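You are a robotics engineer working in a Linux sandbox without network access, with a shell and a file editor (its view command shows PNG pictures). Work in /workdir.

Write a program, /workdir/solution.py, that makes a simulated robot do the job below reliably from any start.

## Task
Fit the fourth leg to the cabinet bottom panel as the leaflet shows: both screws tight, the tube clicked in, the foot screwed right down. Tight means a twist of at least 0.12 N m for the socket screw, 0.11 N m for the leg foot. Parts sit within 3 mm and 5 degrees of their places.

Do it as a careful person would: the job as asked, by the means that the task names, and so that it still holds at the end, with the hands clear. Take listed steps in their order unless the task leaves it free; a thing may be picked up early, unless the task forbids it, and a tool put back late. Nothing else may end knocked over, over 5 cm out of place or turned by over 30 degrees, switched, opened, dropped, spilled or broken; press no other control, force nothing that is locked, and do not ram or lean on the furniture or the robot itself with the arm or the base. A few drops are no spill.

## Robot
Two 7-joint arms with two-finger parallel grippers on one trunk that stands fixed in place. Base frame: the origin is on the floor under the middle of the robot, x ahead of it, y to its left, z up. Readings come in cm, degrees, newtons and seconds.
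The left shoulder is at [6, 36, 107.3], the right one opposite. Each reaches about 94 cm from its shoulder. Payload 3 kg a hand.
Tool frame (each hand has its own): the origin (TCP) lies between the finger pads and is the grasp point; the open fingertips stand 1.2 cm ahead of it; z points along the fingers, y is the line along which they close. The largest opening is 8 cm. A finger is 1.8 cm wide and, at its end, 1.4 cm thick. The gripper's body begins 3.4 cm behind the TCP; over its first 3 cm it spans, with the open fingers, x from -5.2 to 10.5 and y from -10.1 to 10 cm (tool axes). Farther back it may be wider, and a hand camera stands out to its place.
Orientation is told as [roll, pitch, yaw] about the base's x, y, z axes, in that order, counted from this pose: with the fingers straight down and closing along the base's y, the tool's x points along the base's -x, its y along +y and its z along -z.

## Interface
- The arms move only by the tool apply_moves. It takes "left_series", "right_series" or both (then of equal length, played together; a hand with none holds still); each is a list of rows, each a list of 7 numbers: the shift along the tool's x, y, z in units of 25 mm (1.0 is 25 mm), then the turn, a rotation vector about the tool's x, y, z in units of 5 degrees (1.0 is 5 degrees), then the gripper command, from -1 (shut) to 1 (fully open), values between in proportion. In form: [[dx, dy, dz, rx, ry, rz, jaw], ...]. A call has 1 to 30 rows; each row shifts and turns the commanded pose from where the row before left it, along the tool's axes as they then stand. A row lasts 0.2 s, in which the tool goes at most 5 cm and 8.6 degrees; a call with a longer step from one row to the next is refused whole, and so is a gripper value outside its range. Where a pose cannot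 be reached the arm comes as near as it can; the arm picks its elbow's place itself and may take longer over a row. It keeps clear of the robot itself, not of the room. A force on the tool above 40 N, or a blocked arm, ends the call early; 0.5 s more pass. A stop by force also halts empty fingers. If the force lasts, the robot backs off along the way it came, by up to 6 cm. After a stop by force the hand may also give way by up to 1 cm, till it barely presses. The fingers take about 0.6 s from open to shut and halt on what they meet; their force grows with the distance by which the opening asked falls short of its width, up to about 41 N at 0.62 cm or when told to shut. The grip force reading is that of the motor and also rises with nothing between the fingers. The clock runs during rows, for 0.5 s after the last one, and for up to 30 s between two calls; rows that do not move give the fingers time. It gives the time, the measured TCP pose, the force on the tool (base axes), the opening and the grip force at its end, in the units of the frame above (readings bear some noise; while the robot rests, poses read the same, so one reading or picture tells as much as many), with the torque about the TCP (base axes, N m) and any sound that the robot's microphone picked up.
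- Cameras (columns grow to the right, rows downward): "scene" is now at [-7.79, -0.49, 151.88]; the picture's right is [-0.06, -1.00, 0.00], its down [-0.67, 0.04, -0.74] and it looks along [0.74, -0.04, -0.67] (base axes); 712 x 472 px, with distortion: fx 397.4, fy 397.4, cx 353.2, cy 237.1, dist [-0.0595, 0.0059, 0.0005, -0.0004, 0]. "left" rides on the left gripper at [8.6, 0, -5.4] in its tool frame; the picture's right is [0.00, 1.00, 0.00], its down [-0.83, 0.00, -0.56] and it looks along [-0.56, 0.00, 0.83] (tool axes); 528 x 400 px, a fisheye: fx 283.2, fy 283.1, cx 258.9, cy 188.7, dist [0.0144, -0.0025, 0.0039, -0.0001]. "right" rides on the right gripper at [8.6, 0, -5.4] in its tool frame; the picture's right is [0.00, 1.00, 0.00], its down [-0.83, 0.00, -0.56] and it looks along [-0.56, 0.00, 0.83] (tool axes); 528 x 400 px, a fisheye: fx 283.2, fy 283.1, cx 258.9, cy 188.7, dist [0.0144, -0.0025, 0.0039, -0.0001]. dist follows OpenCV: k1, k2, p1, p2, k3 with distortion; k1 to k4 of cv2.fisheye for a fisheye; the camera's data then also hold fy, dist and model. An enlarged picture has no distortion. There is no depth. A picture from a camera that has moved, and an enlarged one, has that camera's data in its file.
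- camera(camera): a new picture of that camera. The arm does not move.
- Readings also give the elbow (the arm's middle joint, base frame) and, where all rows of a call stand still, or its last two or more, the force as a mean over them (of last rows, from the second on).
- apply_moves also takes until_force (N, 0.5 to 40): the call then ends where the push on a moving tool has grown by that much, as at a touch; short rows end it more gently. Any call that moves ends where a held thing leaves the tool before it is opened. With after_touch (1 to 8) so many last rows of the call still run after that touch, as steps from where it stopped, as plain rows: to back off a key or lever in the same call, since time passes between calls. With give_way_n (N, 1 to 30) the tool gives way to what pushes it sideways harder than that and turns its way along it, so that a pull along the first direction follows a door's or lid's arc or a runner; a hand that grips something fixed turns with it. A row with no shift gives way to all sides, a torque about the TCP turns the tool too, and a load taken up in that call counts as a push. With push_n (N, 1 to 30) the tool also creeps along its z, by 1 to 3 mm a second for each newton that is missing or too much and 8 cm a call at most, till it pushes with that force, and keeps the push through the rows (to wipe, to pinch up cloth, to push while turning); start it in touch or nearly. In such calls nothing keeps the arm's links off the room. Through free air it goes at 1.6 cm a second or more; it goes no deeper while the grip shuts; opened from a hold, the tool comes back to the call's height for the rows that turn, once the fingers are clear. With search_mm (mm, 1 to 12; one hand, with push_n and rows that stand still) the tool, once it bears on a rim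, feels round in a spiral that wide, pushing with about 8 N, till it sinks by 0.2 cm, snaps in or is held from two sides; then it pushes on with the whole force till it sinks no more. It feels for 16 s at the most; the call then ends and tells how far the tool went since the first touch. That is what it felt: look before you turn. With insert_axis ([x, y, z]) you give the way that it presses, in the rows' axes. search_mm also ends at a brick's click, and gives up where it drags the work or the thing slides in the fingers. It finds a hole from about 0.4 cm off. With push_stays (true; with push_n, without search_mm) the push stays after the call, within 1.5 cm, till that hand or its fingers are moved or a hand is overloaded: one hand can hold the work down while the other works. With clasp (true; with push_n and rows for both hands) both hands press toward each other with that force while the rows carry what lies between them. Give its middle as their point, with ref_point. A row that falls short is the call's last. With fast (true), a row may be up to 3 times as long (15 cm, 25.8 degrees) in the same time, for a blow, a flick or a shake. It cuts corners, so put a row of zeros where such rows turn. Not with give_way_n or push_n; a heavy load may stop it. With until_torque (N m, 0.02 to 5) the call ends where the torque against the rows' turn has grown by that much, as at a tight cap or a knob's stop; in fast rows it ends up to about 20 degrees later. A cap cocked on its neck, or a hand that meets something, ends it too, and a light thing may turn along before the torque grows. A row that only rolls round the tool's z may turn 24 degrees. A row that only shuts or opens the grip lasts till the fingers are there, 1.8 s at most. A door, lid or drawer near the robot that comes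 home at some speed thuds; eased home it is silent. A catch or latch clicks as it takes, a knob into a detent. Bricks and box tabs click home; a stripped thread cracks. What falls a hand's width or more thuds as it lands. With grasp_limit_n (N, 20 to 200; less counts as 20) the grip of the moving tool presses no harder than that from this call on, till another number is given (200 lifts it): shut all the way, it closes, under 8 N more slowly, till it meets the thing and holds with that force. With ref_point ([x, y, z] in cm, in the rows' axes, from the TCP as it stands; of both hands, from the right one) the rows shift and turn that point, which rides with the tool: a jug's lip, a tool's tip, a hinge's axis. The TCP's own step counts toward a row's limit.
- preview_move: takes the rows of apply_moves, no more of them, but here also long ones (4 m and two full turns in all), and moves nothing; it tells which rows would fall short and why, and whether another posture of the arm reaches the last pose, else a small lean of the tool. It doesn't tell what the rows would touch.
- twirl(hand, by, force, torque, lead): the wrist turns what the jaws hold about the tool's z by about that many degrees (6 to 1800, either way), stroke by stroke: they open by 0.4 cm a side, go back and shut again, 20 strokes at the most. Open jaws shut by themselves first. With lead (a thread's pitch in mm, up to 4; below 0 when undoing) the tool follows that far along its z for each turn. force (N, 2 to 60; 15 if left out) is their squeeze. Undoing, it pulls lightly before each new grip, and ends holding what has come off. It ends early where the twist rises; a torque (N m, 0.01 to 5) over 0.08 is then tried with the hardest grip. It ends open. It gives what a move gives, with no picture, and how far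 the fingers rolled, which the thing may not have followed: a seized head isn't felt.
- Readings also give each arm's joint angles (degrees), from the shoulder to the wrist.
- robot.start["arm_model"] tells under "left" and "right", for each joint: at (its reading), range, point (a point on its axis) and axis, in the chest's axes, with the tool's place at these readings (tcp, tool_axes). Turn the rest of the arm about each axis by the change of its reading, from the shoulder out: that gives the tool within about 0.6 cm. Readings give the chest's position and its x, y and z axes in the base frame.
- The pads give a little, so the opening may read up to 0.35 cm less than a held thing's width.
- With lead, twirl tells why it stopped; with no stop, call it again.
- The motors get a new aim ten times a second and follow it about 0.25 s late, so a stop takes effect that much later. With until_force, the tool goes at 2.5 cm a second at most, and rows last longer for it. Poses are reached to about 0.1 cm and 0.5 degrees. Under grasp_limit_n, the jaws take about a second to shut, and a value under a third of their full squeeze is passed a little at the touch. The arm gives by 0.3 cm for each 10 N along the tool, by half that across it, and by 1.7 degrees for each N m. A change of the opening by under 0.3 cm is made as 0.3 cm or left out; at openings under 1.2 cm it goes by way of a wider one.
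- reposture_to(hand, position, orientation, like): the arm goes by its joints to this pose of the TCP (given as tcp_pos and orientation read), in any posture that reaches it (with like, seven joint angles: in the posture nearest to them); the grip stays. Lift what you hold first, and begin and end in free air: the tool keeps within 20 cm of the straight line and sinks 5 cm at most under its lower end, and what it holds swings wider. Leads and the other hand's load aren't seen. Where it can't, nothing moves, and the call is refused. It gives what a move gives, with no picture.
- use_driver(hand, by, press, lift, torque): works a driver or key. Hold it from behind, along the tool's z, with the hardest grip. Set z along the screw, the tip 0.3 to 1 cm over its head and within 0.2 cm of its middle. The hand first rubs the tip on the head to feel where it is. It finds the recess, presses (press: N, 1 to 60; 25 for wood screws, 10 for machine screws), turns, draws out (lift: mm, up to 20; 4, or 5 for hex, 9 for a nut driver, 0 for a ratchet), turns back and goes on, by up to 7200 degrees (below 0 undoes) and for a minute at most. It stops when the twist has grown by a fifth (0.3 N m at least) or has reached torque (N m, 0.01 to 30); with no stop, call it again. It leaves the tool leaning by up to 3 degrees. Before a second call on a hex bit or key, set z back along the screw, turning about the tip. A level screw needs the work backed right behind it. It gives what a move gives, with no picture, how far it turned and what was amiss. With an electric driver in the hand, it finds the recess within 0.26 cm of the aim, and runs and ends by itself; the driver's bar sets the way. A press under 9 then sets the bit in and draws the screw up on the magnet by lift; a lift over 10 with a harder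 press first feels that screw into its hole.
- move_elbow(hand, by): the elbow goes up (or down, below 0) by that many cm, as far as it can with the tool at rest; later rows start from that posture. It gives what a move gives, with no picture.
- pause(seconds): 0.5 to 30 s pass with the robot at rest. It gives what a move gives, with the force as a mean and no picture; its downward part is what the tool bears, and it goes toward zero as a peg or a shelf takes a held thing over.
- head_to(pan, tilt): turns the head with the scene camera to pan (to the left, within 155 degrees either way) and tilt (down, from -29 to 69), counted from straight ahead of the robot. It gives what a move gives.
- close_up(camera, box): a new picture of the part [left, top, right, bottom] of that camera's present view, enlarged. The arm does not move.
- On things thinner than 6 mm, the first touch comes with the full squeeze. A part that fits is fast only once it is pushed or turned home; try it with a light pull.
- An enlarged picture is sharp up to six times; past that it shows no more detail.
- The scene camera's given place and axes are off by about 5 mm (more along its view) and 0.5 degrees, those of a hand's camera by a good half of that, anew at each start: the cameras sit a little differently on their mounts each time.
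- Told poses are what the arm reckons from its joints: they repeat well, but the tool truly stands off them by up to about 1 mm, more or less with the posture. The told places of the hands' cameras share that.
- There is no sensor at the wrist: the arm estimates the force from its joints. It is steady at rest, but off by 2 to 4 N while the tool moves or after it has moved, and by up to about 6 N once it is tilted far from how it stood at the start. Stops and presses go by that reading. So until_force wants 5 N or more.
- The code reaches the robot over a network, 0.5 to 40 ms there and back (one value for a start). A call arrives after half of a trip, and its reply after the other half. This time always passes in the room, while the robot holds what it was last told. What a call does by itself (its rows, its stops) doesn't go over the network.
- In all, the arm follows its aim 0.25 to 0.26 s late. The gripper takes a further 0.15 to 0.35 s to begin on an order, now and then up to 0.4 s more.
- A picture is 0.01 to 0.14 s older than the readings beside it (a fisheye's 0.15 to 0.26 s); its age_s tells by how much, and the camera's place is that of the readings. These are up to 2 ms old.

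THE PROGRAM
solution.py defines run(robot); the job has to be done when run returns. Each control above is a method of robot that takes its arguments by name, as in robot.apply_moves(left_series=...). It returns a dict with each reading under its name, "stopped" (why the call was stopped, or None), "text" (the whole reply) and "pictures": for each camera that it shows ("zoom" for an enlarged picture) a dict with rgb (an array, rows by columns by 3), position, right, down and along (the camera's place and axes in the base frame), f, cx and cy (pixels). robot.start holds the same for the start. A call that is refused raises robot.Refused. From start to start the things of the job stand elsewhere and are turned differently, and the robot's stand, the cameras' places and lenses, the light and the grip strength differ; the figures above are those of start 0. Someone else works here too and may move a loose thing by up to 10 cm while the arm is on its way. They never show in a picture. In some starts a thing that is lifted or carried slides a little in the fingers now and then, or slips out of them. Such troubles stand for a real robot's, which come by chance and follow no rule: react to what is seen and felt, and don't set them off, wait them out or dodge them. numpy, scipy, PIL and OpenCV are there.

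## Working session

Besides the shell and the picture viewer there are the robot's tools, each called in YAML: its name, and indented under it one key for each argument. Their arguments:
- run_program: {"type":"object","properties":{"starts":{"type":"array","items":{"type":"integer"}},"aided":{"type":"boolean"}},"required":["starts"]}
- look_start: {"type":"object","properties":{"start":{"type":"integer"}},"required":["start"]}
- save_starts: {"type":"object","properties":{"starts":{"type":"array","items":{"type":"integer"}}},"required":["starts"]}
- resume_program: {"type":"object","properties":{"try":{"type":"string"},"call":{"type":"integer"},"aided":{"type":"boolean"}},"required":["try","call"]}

Start 0 reads:
time_s: 0.0
left_tcp_pos: [56.59, 16.21, 109.95]
left_orientation: [0.0, 0.0, 0.1]
left_force: [0.0, 0.0, 0.0]
left_moment: [0.0, 0.0, 0.0]
left_grip_width: 8.0
left_grip_force: 0.0
left_joint angles: [15.7, -1.9, 5.6, 116.5, 0.2, 65.4, 21.3]
left_elbow: [12.69, 33.3, 139.2]
right_tcp_pos: [44.14, -74.4, 100.24]
right_orientation: [0.0, 0.0, 0.0]
right_force: [0.0, 0.0, 0.0]
right_moment: [0.0, 0.0, 0.0]
right_grip_width: 8.0
right_grip_force: 0.1
right_joint angles: [-46.3, 3.4, 1.1, 125.1, -0.1, 51.5, -45.1]
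right_elbow: [13.1, -43.2, 138.42]
chest position: [0.01, -0.0, 107.3]
chest axes: [[1.0, 0.0, 0.0], [0.0, 1.0, 0.0], [0.0, 0.0, 1.0]]
head pan, tilt: [-3.2, 42.1]
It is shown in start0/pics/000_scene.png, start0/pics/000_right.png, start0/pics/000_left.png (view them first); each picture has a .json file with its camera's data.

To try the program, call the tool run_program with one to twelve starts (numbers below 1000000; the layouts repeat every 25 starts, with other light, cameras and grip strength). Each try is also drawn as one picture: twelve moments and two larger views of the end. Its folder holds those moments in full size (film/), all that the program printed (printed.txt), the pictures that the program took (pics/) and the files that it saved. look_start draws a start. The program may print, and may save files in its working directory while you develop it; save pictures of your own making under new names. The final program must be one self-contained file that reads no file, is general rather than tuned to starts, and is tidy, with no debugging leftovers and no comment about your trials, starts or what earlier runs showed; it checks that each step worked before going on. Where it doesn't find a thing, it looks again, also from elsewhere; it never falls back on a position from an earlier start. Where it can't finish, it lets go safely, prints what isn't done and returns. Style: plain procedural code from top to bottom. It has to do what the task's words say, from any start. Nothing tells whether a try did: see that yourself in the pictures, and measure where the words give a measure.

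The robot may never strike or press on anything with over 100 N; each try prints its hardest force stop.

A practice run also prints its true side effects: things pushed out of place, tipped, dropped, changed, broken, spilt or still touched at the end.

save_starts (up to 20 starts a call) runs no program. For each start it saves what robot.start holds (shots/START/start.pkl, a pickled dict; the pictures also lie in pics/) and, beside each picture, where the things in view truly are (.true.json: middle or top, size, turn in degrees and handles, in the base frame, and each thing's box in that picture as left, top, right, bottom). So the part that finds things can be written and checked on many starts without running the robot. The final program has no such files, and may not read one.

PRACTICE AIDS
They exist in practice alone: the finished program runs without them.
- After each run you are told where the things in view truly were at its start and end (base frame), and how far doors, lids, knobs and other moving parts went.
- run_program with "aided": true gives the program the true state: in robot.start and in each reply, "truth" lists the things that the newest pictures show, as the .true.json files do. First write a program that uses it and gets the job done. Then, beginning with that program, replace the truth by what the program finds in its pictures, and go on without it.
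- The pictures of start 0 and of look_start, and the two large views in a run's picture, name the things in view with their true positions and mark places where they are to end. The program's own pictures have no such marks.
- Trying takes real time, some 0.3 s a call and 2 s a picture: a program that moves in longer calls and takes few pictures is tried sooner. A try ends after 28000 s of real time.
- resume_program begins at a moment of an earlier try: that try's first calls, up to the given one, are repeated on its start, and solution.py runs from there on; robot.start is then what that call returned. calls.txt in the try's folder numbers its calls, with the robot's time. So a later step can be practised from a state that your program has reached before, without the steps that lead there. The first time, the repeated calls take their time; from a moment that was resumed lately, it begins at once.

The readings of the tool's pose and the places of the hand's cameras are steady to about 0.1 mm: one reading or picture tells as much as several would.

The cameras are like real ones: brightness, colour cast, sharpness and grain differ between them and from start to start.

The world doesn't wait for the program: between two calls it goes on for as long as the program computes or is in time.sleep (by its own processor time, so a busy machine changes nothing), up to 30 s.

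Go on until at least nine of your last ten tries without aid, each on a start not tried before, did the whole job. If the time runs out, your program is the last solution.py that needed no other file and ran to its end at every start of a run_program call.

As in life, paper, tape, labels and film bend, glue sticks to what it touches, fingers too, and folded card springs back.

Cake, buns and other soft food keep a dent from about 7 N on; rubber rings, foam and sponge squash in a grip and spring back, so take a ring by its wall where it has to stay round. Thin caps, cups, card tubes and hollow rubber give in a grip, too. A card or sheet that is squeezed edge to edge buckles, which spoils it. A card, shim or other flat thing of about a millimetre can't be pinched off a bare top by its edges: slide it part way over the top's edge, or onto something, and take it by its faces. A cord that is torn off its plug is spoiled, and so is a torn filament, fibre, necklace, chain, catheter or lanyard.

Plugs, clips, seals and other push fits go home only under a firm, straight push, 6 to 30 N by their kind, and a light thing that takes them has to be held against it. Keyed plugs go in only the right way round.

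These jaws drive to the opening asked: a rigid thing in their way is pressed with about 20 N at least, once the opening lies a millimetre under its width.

```bash
cd /workdir; ls -laR . | head -50; cat start0/pics/*.json; nproc; free -g; python3 -c "import sys,cv2,numpy,scipy; print(sys.version, cv2.__version__, numpy.__version__, scipy.__version__)"
```

```text
.:
total 16
drwxr-xr-x  4 agent agent 4096 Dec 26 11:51 .
drwxr-xr-x 22 root  root  4096 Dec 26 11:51 ..
drwxr-xr-x  2 agent agent 4096 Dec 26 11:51 pics
drwxr-xr-x  3 agent agent 4096 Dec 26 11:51 start0

./pics:
total 8
drwxr-xr-x 2 agent agent 4096 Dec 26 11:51 .
drwxr-xr-x 4 agent agent 4096 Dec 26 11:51 ..

./start0:
total 12
drwxr-xr-x 3 agent agent 4096 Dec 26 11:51 .
drwxr-xr-x 4 agent agent 4096 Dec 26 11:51 ..
drwxr-xr-x 2 agent agent 4096 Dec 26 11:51 pics

./start0/pics:
total 960
drwxr-xr-x 2 agent agent   4096 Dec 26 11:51 .
drwxr-xr-x 3 agent agent   4096 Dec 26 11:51 ..
-rw-r--r-- 1 agent agent    270 Jan  1  1970 000_left.json
-rw-r--r-- 1 agent agent 313566 Jan  1  1970 000_left.png
-rw-r--r-- 1 agent agent    271 Jan  1  1970 000_right.json
-rw-r--r-- 1 agent agent 226719 Jan  1  1970 000_right.png
-rw-r--r-- 1 agent agent    274 Jan  1  1970 000_scene.json
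-rw-r--r-- 1 agent agent 414618 Jan  1  1970 000_scene.png
{"position": [47.88, 16.23, 115.31], "right": [0.0001, 1.0, 0.0009], "down": [0.8273, -0.0006, 0.5617], "along": [0.5617, 0.0008, -0.8273], "f": 283.2, "cx": 258.9, "cy": 188.7, "fy": 283.1, "dist": [0.0144, -0.0025, 0.0039, -0.0001], "model": "fisheye", "age_s": 0.182}{"position": [35.63, -74.39, 105.62], "right": [0.0011, 1.0, 0.0002], "down": [0.8269, -0.001, 0.5624], "along": [0.5624, -0.0004, -0.8269], "f": 283.2, "cx": 258.9, "cy": 188.7, "fy": 283.1, "dist": [0.0144, -0.0025, 0.0039, -0.0001], "model": "fisheye", "age_s": 0.229}{"position": [-7.79, -0.49, 151.88], "right": [-0.0565, -0.9984, 0.0], "down": [-0.669, 0.0379, -0.7423], "along": [0.7411, -0.042, -0.6701], "f": 397.4, "cx": 353.2, "cy": 237.1, "fy": 397.4, "dist": [-0.0595, 0.0059, 0.0005, -0.0004, 0], "model": "radial", "age_s": 0.021}2
               total        used        free      shared  buff/cache   available
Mem:               3           0           3           0           0           3
Swap:              0           0           0
3.13.15 (main, Aug  5 2026, 12:25:43) [GCC 15.3.0] 4.12.0 2.3.5 1.16.1
```

View /workdir/start0/pics/000_scene.png

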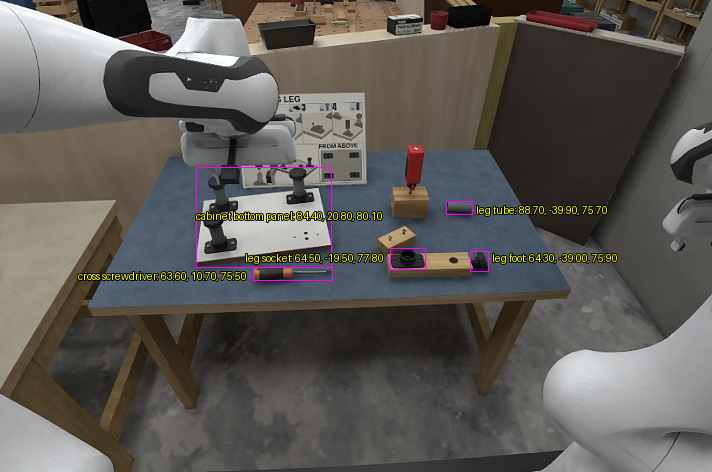

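View /workdir/start0/pics/000_left.png

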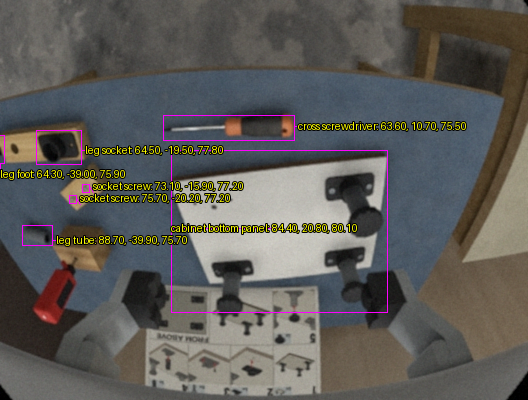

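View /workdir/start0/pics/000_right.png

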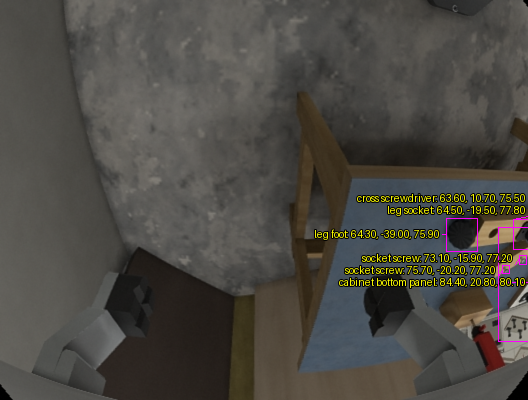

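save_starts:
  starts: [0,1,2,3,4,5,6,7,8,9,10,11]

```text
shots/0: start.pkl, pics/000_scene.true.json, pics/000_right.true.json, pics/000_left.true.json
shots/1: start.pkl, pics/000_scene.true.json, pics/000_right.true.json, pics/000_left.true.json
shots/2: start.pkl, pics/000_scene.true.json, pics/000_right.true.json, pics/000_left.true.json
shots/3: start.pkl, pics/000_scene.true.json, pics/000_right.true.json, pics/000_left.true.json
shots/4: start.pkl, pics/000_scene.true.json, pics/000_right.true.json, pics/000_left.true.json
shots/5: start.pkl, pics/000_scene.true.json, pics/000_right.true.json, pics/000_left.true.json
shots/6: start.pkl, pics/000_scene.true.json, pics/000_right.true.json, pics/000_left.true.json
shots/7: start.pkl, pics/000_scene.true.json, pics/000_right.true.json, pics/000_left.true.json
shots/8: start.pkl, pics/000_scene.true.json, pics/000_right.true.json, pics/000_left.true.json
shots/9: start.pkl, pics/000_scene.true.json, pics/000_right.true.json, pics/000_left.true.json
shots/10: start.pkl, pics/000_scene.true.json, pics/000_right.true.json, pics/000_left.true.json
shots/11: start.pkl, pics/000_scene.true.json, pics/000_right.true.json, pics/000_left.true.json
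```

```bash
cd /workdir; ls -R shots | head -40; cat shots/0/pics/*scene*.true.json; python3 -c "
import pickle
d=pickle.load(open('shots/0/start.pkl','rb'))
for k,v in d.items():
    if k!='pictures': print(k,':',v)
for k,v in d['pictures'].items():
    print(k,{a:(b if a!='rgb' else b.shape) for a,b in v.items()})
"
```

```text
shots:
0
1
10
11
2
3
4
5
6
7
8
9

shots/0:
pics
start.pkl

shots/0/pics:
000_left.json
000_left.png
000_left.true.json
000_right.json
000_right.png
000_right.true.json
000_scene.json
000_scene.png
000_scene.true.json

shots/1:
pics
start.pkl

shots/1/pics:
000_left.json
000_left.png
000_left.true.json
000_right.json
000_right.png
000_right.true.json
{"time_s": 0.0, "things": [{"name": "cabinet bottom panel", "centre": [84.4, 20.8, 80.1], "size": [37.0, 28.0, 12.2], "yaw": -82.0, "tilt": 0, "foot_top_z": [74.0, 86.2], "box": [196, 167, 331, 267]}, {"name": "leg socket", "centre": [64.5, -19.5, 77.8], "size": [8.8, 4.8, 3.5], "yaw": -91.0, "tilt": 0, "foot_top_z": [76.1, 79.6], "box": [390, 248, 425, 269]}, {"name": "socket screw", "centre": [73.1, -15.9, 77.2], "size": [1.1, 1.1, 2.1], "yaw": 121.0, "tilt": 0, "foot_top_z": [76.2, 78.3]}, {"name": "socket screw", "centre": [75.7, -20.2, 77.2], "size": [1.1, 1.1, 2.1], "yaw": 121.0, "tilt": 0, "foot_top_z": [76.2, 78.3]}, {"name": "leg tube", "centre": [88.7, -39.9, 75.7], "size": [3.4, 3.4, 7.5], "yaw": 27.0, "tilt": 90, "foot_top_z": [74.0, 77.4], "box": [446, 201, 472, 214]}, {"name": "leg foot", "centre": [64.3, -39.0, 75.9], "size": [5.2, 5.2, 4.1], "yaw": -167.0, "tilt": 60, "foot_top_z": [71.7, 80.0], "box": [470, 251, 488, 271]}, {"name": "cross screwdriver", "centre": [63.6, 10.7, 75.5], "size": [20.4, 3.4, 3.1], "yaw": -87.0, "tilt": 0, "foot_top_z": [74.0, 77.1], "handles": [[63.3, 16.3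, 75.5]], "box": [253, 267, 332, 280]}]}stopped : None
text : time_s: 0.0
left_tcp_pos: [56.59, 16.21, 109.95]
left_orientation: [0.0, 0.0, 0.1]
left_force: [0.0, 0.0, 0.0]
left_moment: [0.0, 0.0, 0.0]
left_grip_width: 8.0
left_grip_force: 0.0
left_joint angles: [15.7, -1.9, 5.6, 116.5, 0.2, 65.4, 21.3]
left_elbow: [12.69, 33.3, 139.2]
right_tcp_pos: [44.14, -74.4, 100.24]
right_orientation: [0.0, 0.0, 0.0]
right_force: [0.0, 0.0, 0.0]
right_moment: [0.0, 0.0, 0.0]
right_grip_width: 8.0
right_grip_force: 0.1
right_joint angles: [-46.3, 3.4, 1.1, 125.1, -0.1, 51.5, -45.1]
right_elbow: [13.1, -43.2, 138.42]
chest position: [0.01, -0.0, 107.3]
chest axes: [[1.0, 0.0, 0.0], [0.0, 1.0, 0.0], [0.0, 0.0, 1.0]]
head pan, tilt: [-3.2, 42.1]
time_s : 0.0
left_tcp_pos : [56.59, 16.21, 109.95]
left_orientation : [0.0, 0.0, 0.1]
left_force : [0.0, 0.0, 0.0]
left_moment : [0.0, 0.0, 0.0]
left_grip_width : 8.0
left_grip_force : 0.0
left_joint angles : [15.7, -1.9, 5.6, 116.5, 0.2, 65.4, 21.3]
left_elbow : [12.69, 33.3, 139.2]
right_tcp_pos : [44.14, -74.4, 100.24]
right_orientation : [0.0, 0.0, 0.0]
right_force : [0.0, 0.0, 0.0]
right_moment : [0.0, 0.0, 0.0]
right_grip_width : 8.0
right_grip_force : 0.1
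right_joint angles : [-46.3, 3.4, 1.1, 125.1, -0.1, 51.5, -45.1]
right_elbow : [13.1, -43.2, 138.42]
chest position : [0.01, -0.0, 107.3]
chest axes : [[1.0, 0.0, 0.0], [0.0, 1.0, 0.0], [0.0, 0.0, 1.0]]
head pan, tilt : [-3.2, 42.1]
arm_model : {'left': {'at': [15.7, -1.88, 5.62, 116.5, 0.18, 65.43, 21.31], 'range': [[-164.0, 164.0], [-99.0, 99.0], [-164.0, 164.0], [6.0, 174.0], [-164.0, 164.0], [-33.0, 179.0], [-209.0, 119.0]], 'point': [[6.0, 36.0, 0.0], [6.0, 36.0, 0.0], [5.0, 36.28, 31.58], [12.68, 33.28, 31.85], [48.41, 19.36, 23.35], [48.41, 19.36, 23.35], [56.61, 16.18, 12.64]], 'axis': [[0.0, 0.0, -1.0], [0.2706, 0.9627, 0.0], [0.0316, -0.0089, -0.9995], [0.3636, 0.9315, 0.0032], [-0.8473, 0.3293, 0.4167], [0.3624, 0.932, 0.0003], [0.0007, -0.0006, 1.0]], 'slides': [False, False, False, False, False, False, False], 'tcp': [56.6, 16.19, 2.64], 'tool_axes': [[-1.0, -0.0011, 0.0007], [-0.0011, 1.0, 0.0006], [-0.0007, 0.0006, -1.0]]}, 'right': {'at': [-46.32, 3.42, 1.14, 125.07, -0.1, 51.49, -45.14], 'range': [[-164.0, 164.0], [-99.0, 99.0], [-164.0, 164.0], [6.0, 174.0], [-164.0, 164.0], [-33.0, 179.0], [-209.0, 119.0]], 'point': [[6.0, -36.0, 0.0], [6.0, -36.0, 0.0], [7.3, -37.36, 31.54], [13.11, -43.2, 31.05], [37.93, -68.15, 13.61], [37.93, -68.15, 13.61], [44.14, -74.39, 2.92]], 'axis': [[0.0, 0.0, 1.0], [0.7232, 0.6906, 0.0], [0.0412, -0.0431, 0.9982], [0.7094, 0.7049, 0.0012], [0.5523, -0.5547, -0.6223], [0.7086, 0.7056, -0.0001], [0.0002, -0.0004, -1.0]], 'slides': [False, False, False, False, False, False, False], 'tcp': [44.14, -74.4, -7.08], 'tool_axes': [[-1.0, -0.0002, -0.0002], [-0.0002, 1.0, -0.0004], [0.0002, -0.0004, -1.0]]}}
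scene {'position': array([ -7.79,  -0.49, 151.88]), 'right': array([-0.0565, -0.9984,  0.    ]), 'down': array([-0.669 ,  0.0379, -0.7423]), 'along': array([ 0.7411, -0.042 , -0.6701]), 'f': 397.4, 'cx': 353.2, 'cy': 237.1, 'fy': 397.4, 'dist': array([-0.0595,  0.0059,  0.0005, -0.0004,  0.    ]), 'model': 'radial', 'age_s': 0.021, 'rgb': (472, 712, 3)}
right {'position': array([ 35.63, -74.39, 105.62]), 'right': array([1.1e-03, 1.0e+00, 2.0e-04]), 'down': array([ 0.8269, -0.001 ,  0.5624]), 'along': array([ 5.624e-01, -4.000e-04, -8.269e-01]), 'f': 283.2, 'cx': 258.9, 'cy': 188.7, 'fy': 283.1, 'dist': array([ 0.0144, -0.0025,  0.0039, -0.0001]), 'model': 'fisheye', 'age_s': 0.229, 'rgb': (400, 528, 3)}
left {'position': array([ 47.88,  16.23, 115.31]), 'right': array([1.e-04, 1.e+00, 9.e-04]), 'down': array([ 8.273e-01, -6.000e-04,  5.617e-01]), 'along': array([ 5.617e-01,  8.000e-04, -8.273e-01]), 'f': 283.2, 'cx': 258.9, 'cy': 188.7, 'fy': 283.1, 'dist': array([ 0.0144, -0.0025,  0.0039, -0.0001]), 'model': 'fisheye', 'age_s': 0.182, 'rgb': (400, 528, 3)}
```

save_starts:
  starts: [12,13,14,15,16,17,18,19,20,21,22,23,24]

```text
shots/12: start.pkl, pics/000_scene.true.json, pics/000_right.true.json, pics/000_left.true.json
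shots/13: start.pkl, pics/000_scene.true.json, pics/000_right.true.json, pics/000_left.true.json
shots/14: start.pkl, pics/000_scene.true.json, pics/000_right.true.json, pics/000_left.true.json
shots/15: start.pkl, pics/000_scene.true.json, pics/000_right.true.json, pics/000_left.true.json
shots/16: start.pkl, pics/000_scene.true.json, pics/000_right.true.json, pics/000_left.true.json
shots/17: start.pkl, pics/000_scene.true.json, pics/000_right.true.json, pics/000_left.true.json
shots/18: start.pkl, pics/000_scene.true.json, pics/000_right.true.json, pics/000_left.true.json
shots/19: start.pkl, pics/000_scene.true.json, pics/000_right.true.json, pics/000_left.true.json
shots/20: start.pkl, pics/000_scene.true.json, pics/000_right.true.json, pics/000_left.true.json
shots/21: start.pkl, pics/000_scene.true.json, pics/000_right.true.json, pics/000_left.true.json
shots/22: start.pkl, pics/000_scene.true.json, pics/000_right.true.json, pics/000_left.true.json
shots/23: start.pkl, pics/000_scene.true.json, pics/000_right.true.json, pics/000_left.true.json
shots/24: start.pkl, pics/000_scene.true.json, pics/000_right.true.json, pics/000_left.true.json
```

```bash
cd /workdir; mkdir -p my; python3 -c "
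import pickle,cv2,numpy as np
for k in range(2):
    ims=[]
    for s in range(6*k,6*k+6):
        d=pickle.load(open(f'shots/{s}/start.pkl','rb'))
        im=d['pictures']['scene']['rgb'][:,:,::-1].copy()
        cv2.putText(im,str(s),(10,30),0,1,(0,255,255),2)
        ims.append(im)
    cv2.imwrite(f'my/sheet{k}.png',np.vstack([np.hstack(ims[i:i+2]) for i in (0,2,4)]))
"
cat > solution.py <<'E'
import numpy as np
def run(robot):
    r = robot.apply_moves(left_series=[[0,1.6,0,0,0,0,1]]*10)
    print(r['text'])
    print(r.keys(), r['pictures'].keys())
    r = robot.close_up(camera='scene', box=[230,85,380,190])
    print(r['text'])
    print({k:v for k,v in r['pictures']['zoom'].items() if k!='rgb'})
    r = robot.close_up(camera='scene', box=[235,88,305,140])
    r = robot.close_up(camera='scene', box=[300,88,370,140])
    r = robot.close_up(camera='scene', box=[235,135,305,190])
    r = robot.close_up(camera='scene', box=[300,135,370,190])
    r = robot.close_up(camera='scene', box=[370,135,500,290])
    r = robot.close_up(camera='scene', box=[190,160,340,290])
E
```

```text
(no output)
```

run_program:
  starts: [0]
  aided: true

```text
start 0: the program ran to its end; ended at 3 s after 8 calls; force stops 0; side effects: none; picture: runs/003_start0/film.png
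truly, at the start (base frame, cm): cabinet bottom panel middle [84.4, 20.8, 80.1], turned -82.0 degrees; leg socket middle [64.5, -19.5, 77.8], turned -91.0 degrees; socket screw middle [73.1, -15.9, 77.2], turned 121.0 degrees; socket screw middle [75.7, -20.2, 77.2], turned 121.0 degrees; leg tube middle [88.7, -39.9, 75.7], turned 27.0 degrees; leg foot middle [64.3, -39.0, 75.9], turned -167.0 degrees; cross screwdriver middle [63.6, 10.7, 75.5], turned -87.0 degrees
truly, at the end (base frame, cm): cabinet bottom panel middle [84.4, 20.8, 80.1], turned -82.0 degrees; leg socket middle [64.5, -19.5, 77.8], turned -91.0 degrees; socket screw middle [73.1, -15.9, 77.2], turned 121.0 degrees; socket screw middle [75.7, -20.2, 77.2], turned 121.0 degrees; leg tube middle [88.7, -39.9, 75.7], turned 27.0 degrees; leg foot middle [64.3, -39.0, 75.9], turned -167.0 degrees
time_s: 2.6
left_tcp_pos: [56.5, 56.18, 110.01]
left_orientation: [-0.2, 0.1, 0.0]
left_force: [-1.6, 1.0, 2.6]
left_moment: [0.03, -0.18, 0.1]
left_grip_width: 8.0
left_grip_force: 0.1
left_joint angles: [-4.2, -1.8, -17.4, 116.2, -0.4, 65.7, -21.5]
left_elbow: [12.69, 39.01, 139.1]
right_tcp_pos: [44.13, -74.42, 100.22]
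right_orientation: [0.0, 0.0, 0.0]
right_force: [0.0, 0.6, 0.2]
right_moment: [0.05, 0.01, 0.03]
right_grip_width: 8.0
right_grip_force: 0.0
right_joint angles: [-46.3, 3.4, 1.1, 125.1, -0.1, 51.5, -45.1]
right_elbow: [13.1, -43.2, 138.42]
left joints allow a turn about the tool's z of: [180.0, -140.0]
chest position: [0.0, -0.02, 107.3]
chest axes: [[1.0, 0.0, 0.0001], [0.0, 1.0, 0.0002], [-0.0001, -0.0002, 1.0]]
head pan, tilt: [-3.2, 42.1]
dict_keys(['stopped', 'text', 'time_s', 'left_tcp_pos', 'left_orientation', 'left_force', 'left_moment', 'left_grip_width', 'left_grip_force', 'left_joint angles', 'left_elbow', 'right_tcp_pos', 'right_orientation', 'right_force', 'right_moment', 'right_grip_width', 'right_grip_force', 'right_joint angles', 'right_elbow', "left joints allow a turn about the tool's z of", 'chest position', 'chest axes', 'head pan, tilt', 'truth', 'pictures']) dict_keys([])
4.43 times; it has an f, cx and cy of its own
{'position': array([ -7.8 ,  -0.52, 151.88]), 'right': array([-5.650e-02, -9.984e-01, -2.000e-04]), 'down': array([-0.669 ,  0.038 , -0.7423]), 'along': array([ 0.7411, -0.0418, -0.67  ]), 'f': 1759.2, 'cx': 572.6, 'cy': 683.4, 'age_s': 0.038}
```

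```bash
cd /workdir; ls -R runs; cat runs/003_start0/calls.txt; cd runs/003_start0/pics; python3 -c "
import cv2,glob
for f in sorted(glob.glob('*.png')): print(f,cv2.imread(f).shape)"
```

```text
runs:
003_start0

runs/003_start0:
calls.txt
film
film.png
pics
printed.txt
solution.py

runs/003_start0/film:
00_0s.png
01_0s.png
02_0s.png
03_0s.png
04_0s.png
05_0s.png
06_3s.png
07_3s.png
08_3s.png
09_3s.png
10_3s.png
11_3s.png

runs/003_start0/pics:
000_left.json
000_left.png
000_right.json
000_right.png
000_scene.json
000_scene.png
002_zoom.json
002_zoom.png
003_zoom.json
003_zoom.png
004_zoom.json
004_zoom.png
005_zoom.json
005_zoom.png
006_zoom.json
006_zoom.png
007_zoom.json
007_zoom.png
008_zoom.json
008_zoom.png
1 2.6 s apply_moves
2 2.6 s close_up
3 2.6 s close_up
4 2.7 s close_up
5 2.7 s close_up
6 2.7 s close_up
7 2.8 s close_up
8 2.8 s close_up
000_left.png (400, 528, 3)
000_right.png (400, 528, 3)
000_scene.png (472, 712, 3)
002_zoom.png (475, 712, 3)
003_zoom.png (475, 712, 3)
004_zoom.png (475, 712, 3)
005_zoom.png (475, 712, 3)
006_zoom.png (475, 712, 3)
007_zoom.png (475, 712, 3)
008_zoom.png (475, 712, 3)
```

View /workdir/my/sheet0.png

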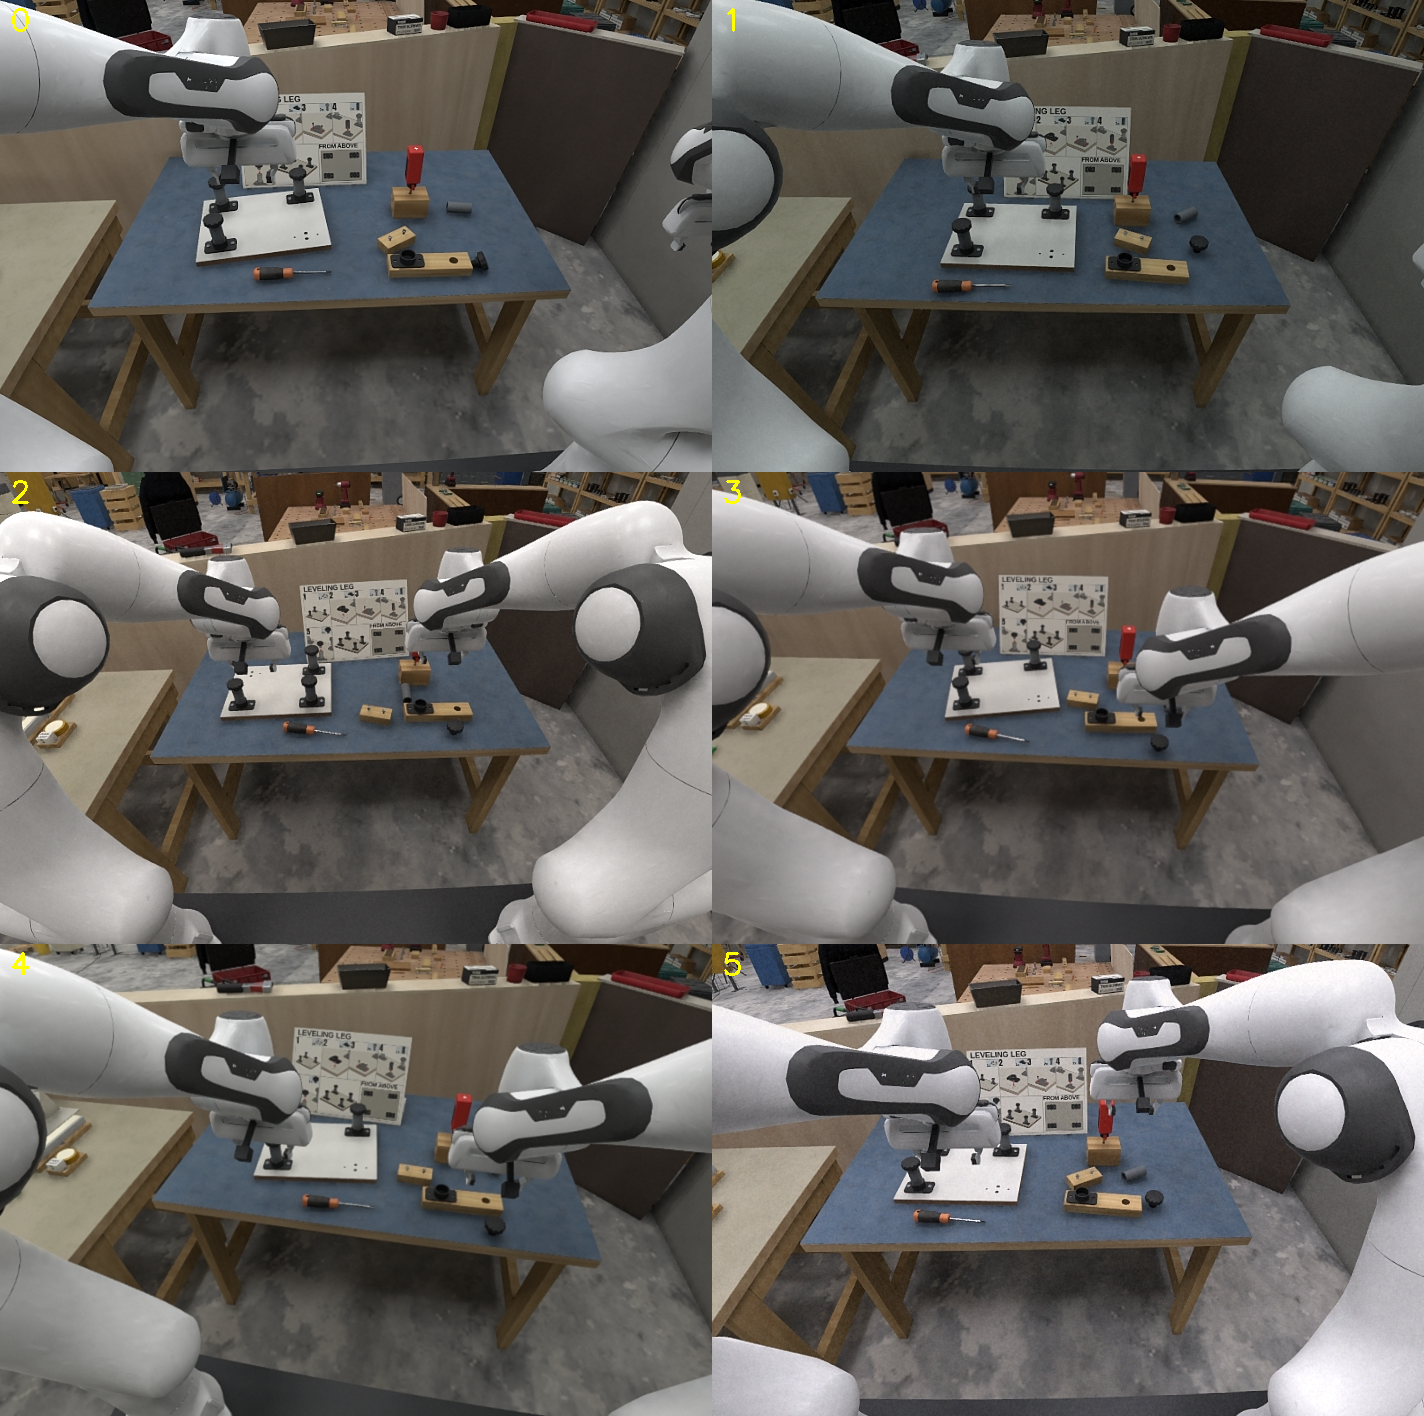

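View /workdir/my/sheet1.png

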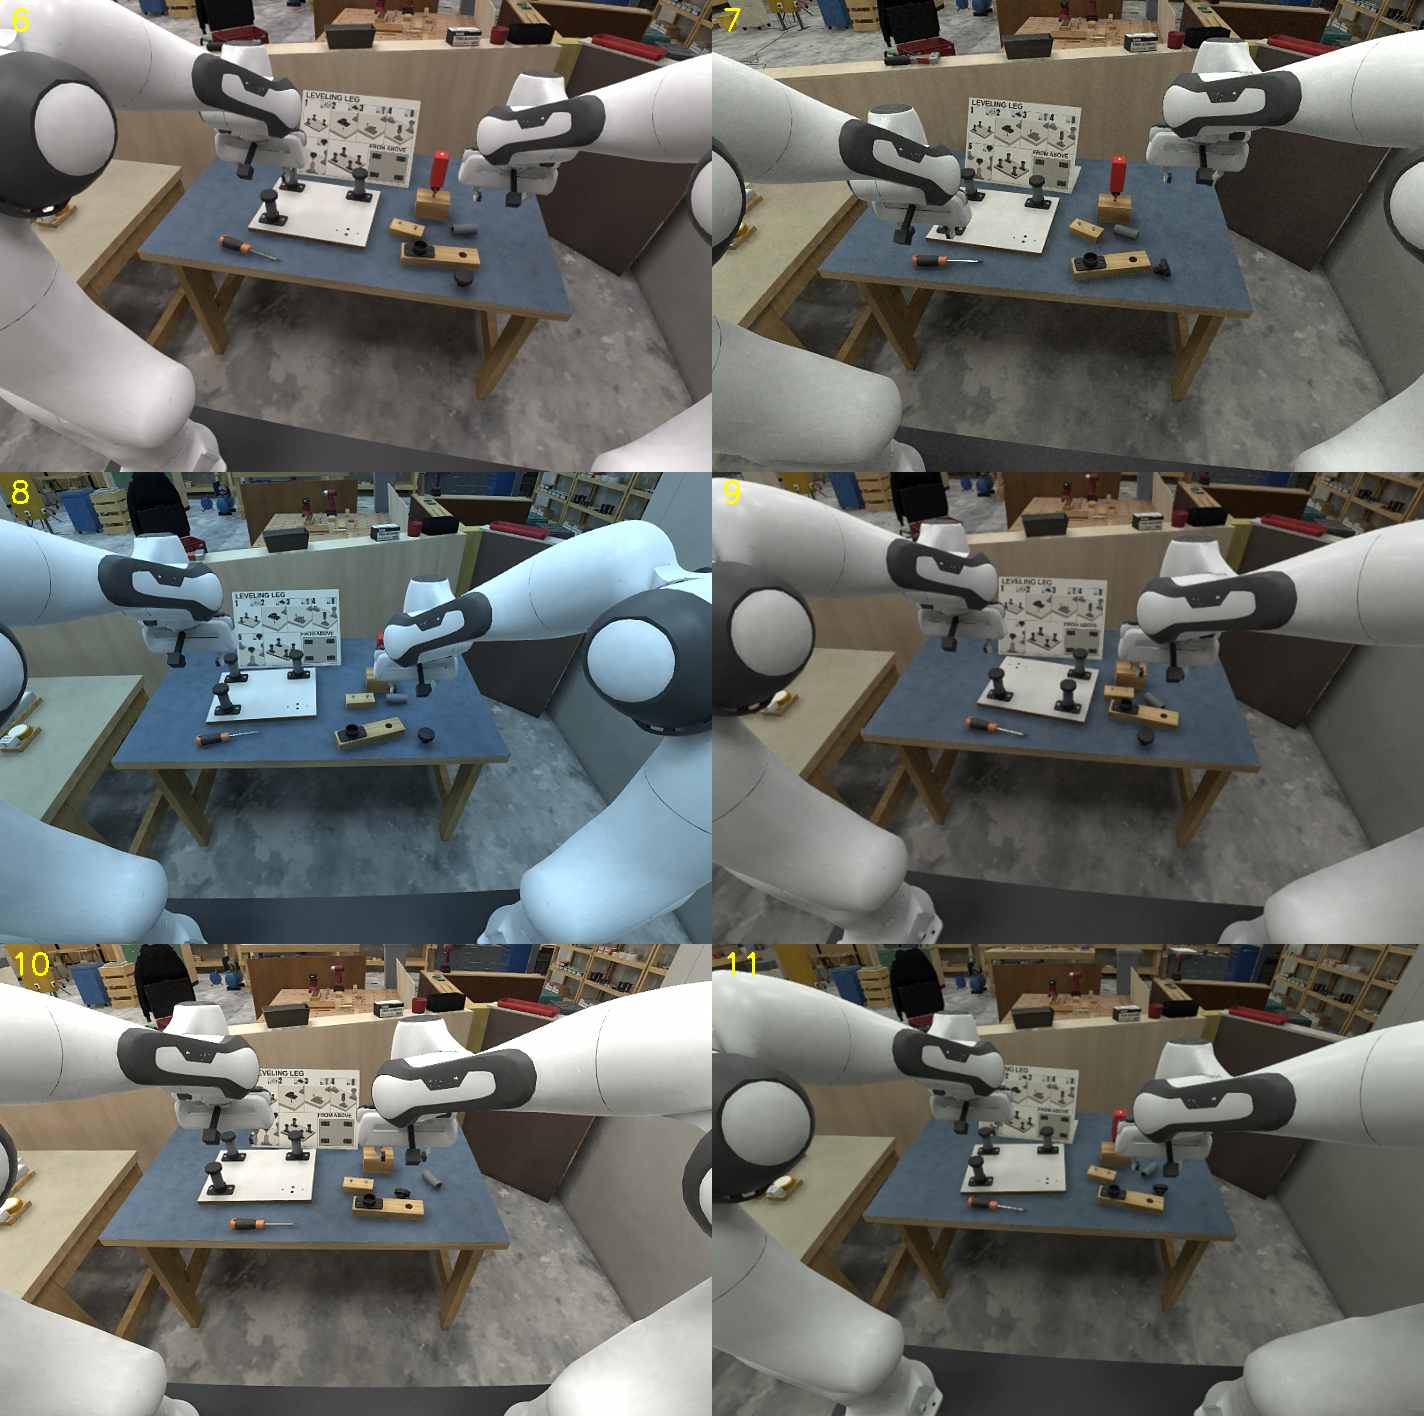

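View /workdir/runs/003_start0/pics/002_zoom.png

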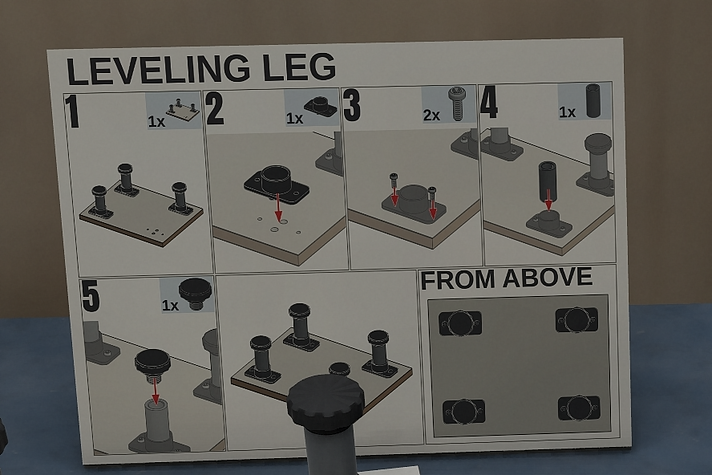

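View /workdir/runs/003_start0/pics/007_zoom.png

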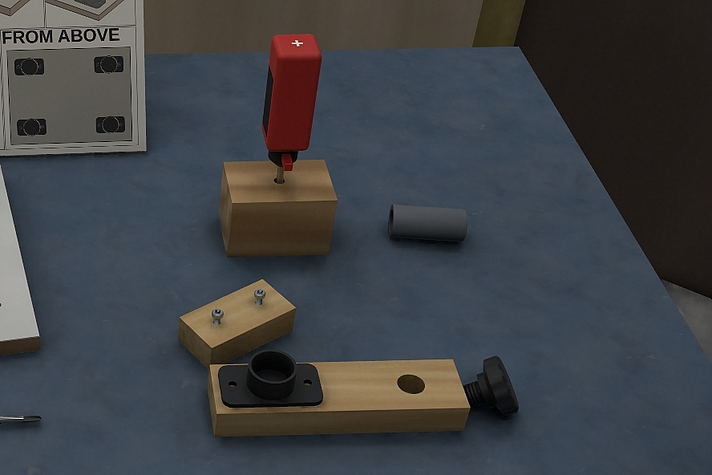

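View /workdir/runs/003_start0/film.png

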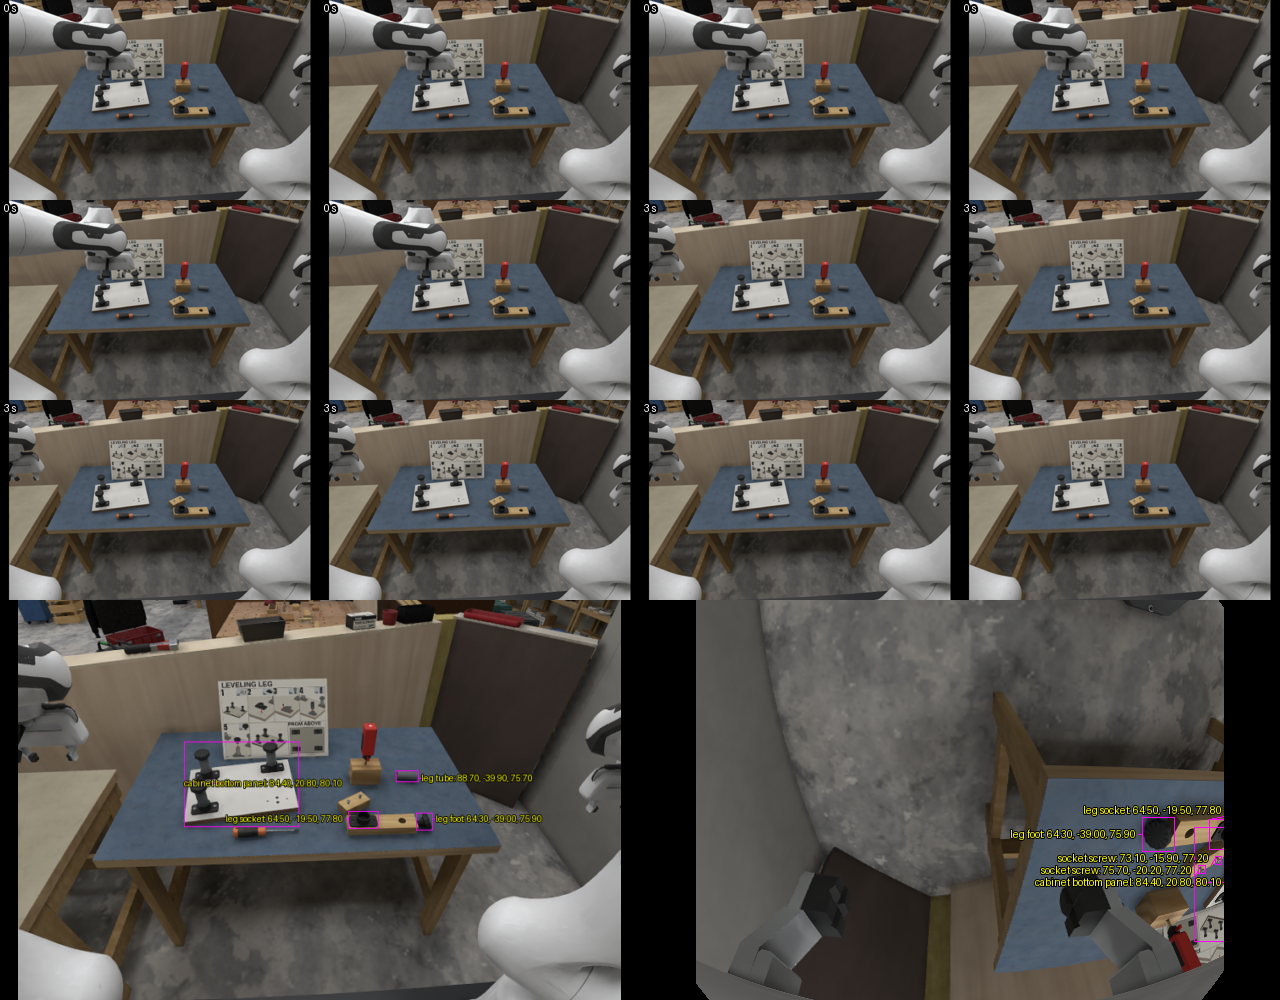

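```bash
cd /workdir; python3 -c "
import json,pickle
for s in range(25):
    d=pickle.load(open(f'shots/{s}/start.pkl','rb'))
    T={}
    for c in ('scene','left','right'):
        for t in json.load(open(f'shots/{s}/pics/000_{c}.true.json'))['things']:
            T[(t['name'],tuple(t['centre']))]=t
    print(s,'L',d['left_tcp_pos'],'R',d['right_tcp_pos'],'head',d['head pan, tilt'],'chest',d['chest position'], 'cam',d['pictures']['scene']['position'],d['pictures']['scene']['f'],d['pictures']['left']['f'])
    print('    ',' | '.join(f\"{t['name'].split()[-1]} {t['centre']} {t['yaw']:.0f} {t['tilt']}\" for t in T.values()))
"
```

```text
0 L [56.59, 16.21, 109.95] R [44.14, -74.4, 100.24] head [-3.2, 42.1] chest [0.01, -0.0, 107.3] cam [ -7.79  -0.49 151.88] 397.4 283.2
     panel [84.4, 20.8, 80.1] -82 0 | socket [64.5, -19.5, 77.8] -91 0 | screw [73.1, -15.9, 77.2] 121 0 | screw [75.7, -20.2, 77.2] 121 0 | tube [88.7, -39.9, 75.7] 27 90 | foot [64.3, -39.0, 75.9] -167 60 | screwdriver [63.6, 10.7, 75.5] -87 0
1 L [59.34, 15.24, 106.15] R [35.21, -66.21, 104.66] head [0.9, 41.3] chest [0.0, -0.0, 107.3] cam [-7.72e+00  1.40e-01  1.52e+02] 387.6 283.2
     panel [80.4, 17.1, 80.1] -91 0 | socket [66.2, -14.6, 77.8] -95 0 | screw [78.2, -16.0, 77.2] 65 0 | screw [76.2, -20.5, 77.2] 65 0 | tube [90.0, -36.8, 75.7] 115 90 | foot [75.0, -36.9, 76.0] -101 0 | screwdriver [59.4, 25.7, 75.5] -85 0
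2 L [63.32, 24.9, 100.4] R [65.01, -24.79, 100.47] head [-1.4, 43.4] chest [-0.01, -0.0, 107.3] cam [ -7.89  -0.21 151.69] 324.6 283.2Traceback (most recent call last):
  File "<string>", line 10, in <module>
    print('    ',' | '.join(f"{t['name'].split()[-1]} {t['centre']} {t['yaw']:.0f} {t['tilt']}" for t in T.values()))
                 ~~~~~~~~~~^^^^^^^^^^^^^^^^^^^^^^^^^^^^^^^^^^^^^^^^^^^^^^^^^^^^^^^^^^^^^^^^^^^^^^^^^^^^^^^^^^^^^^^^^
  File "<string>", line 10, in <genexpr>
    print('    ',' | '.join(f"{t['name'].split()[-1]} {t['centre']} {t['yaw']:.0f} {t['tilt']}" for t in T.values()))
                                                                     ~^^^^^^^
KeyError: 'yaw'
```

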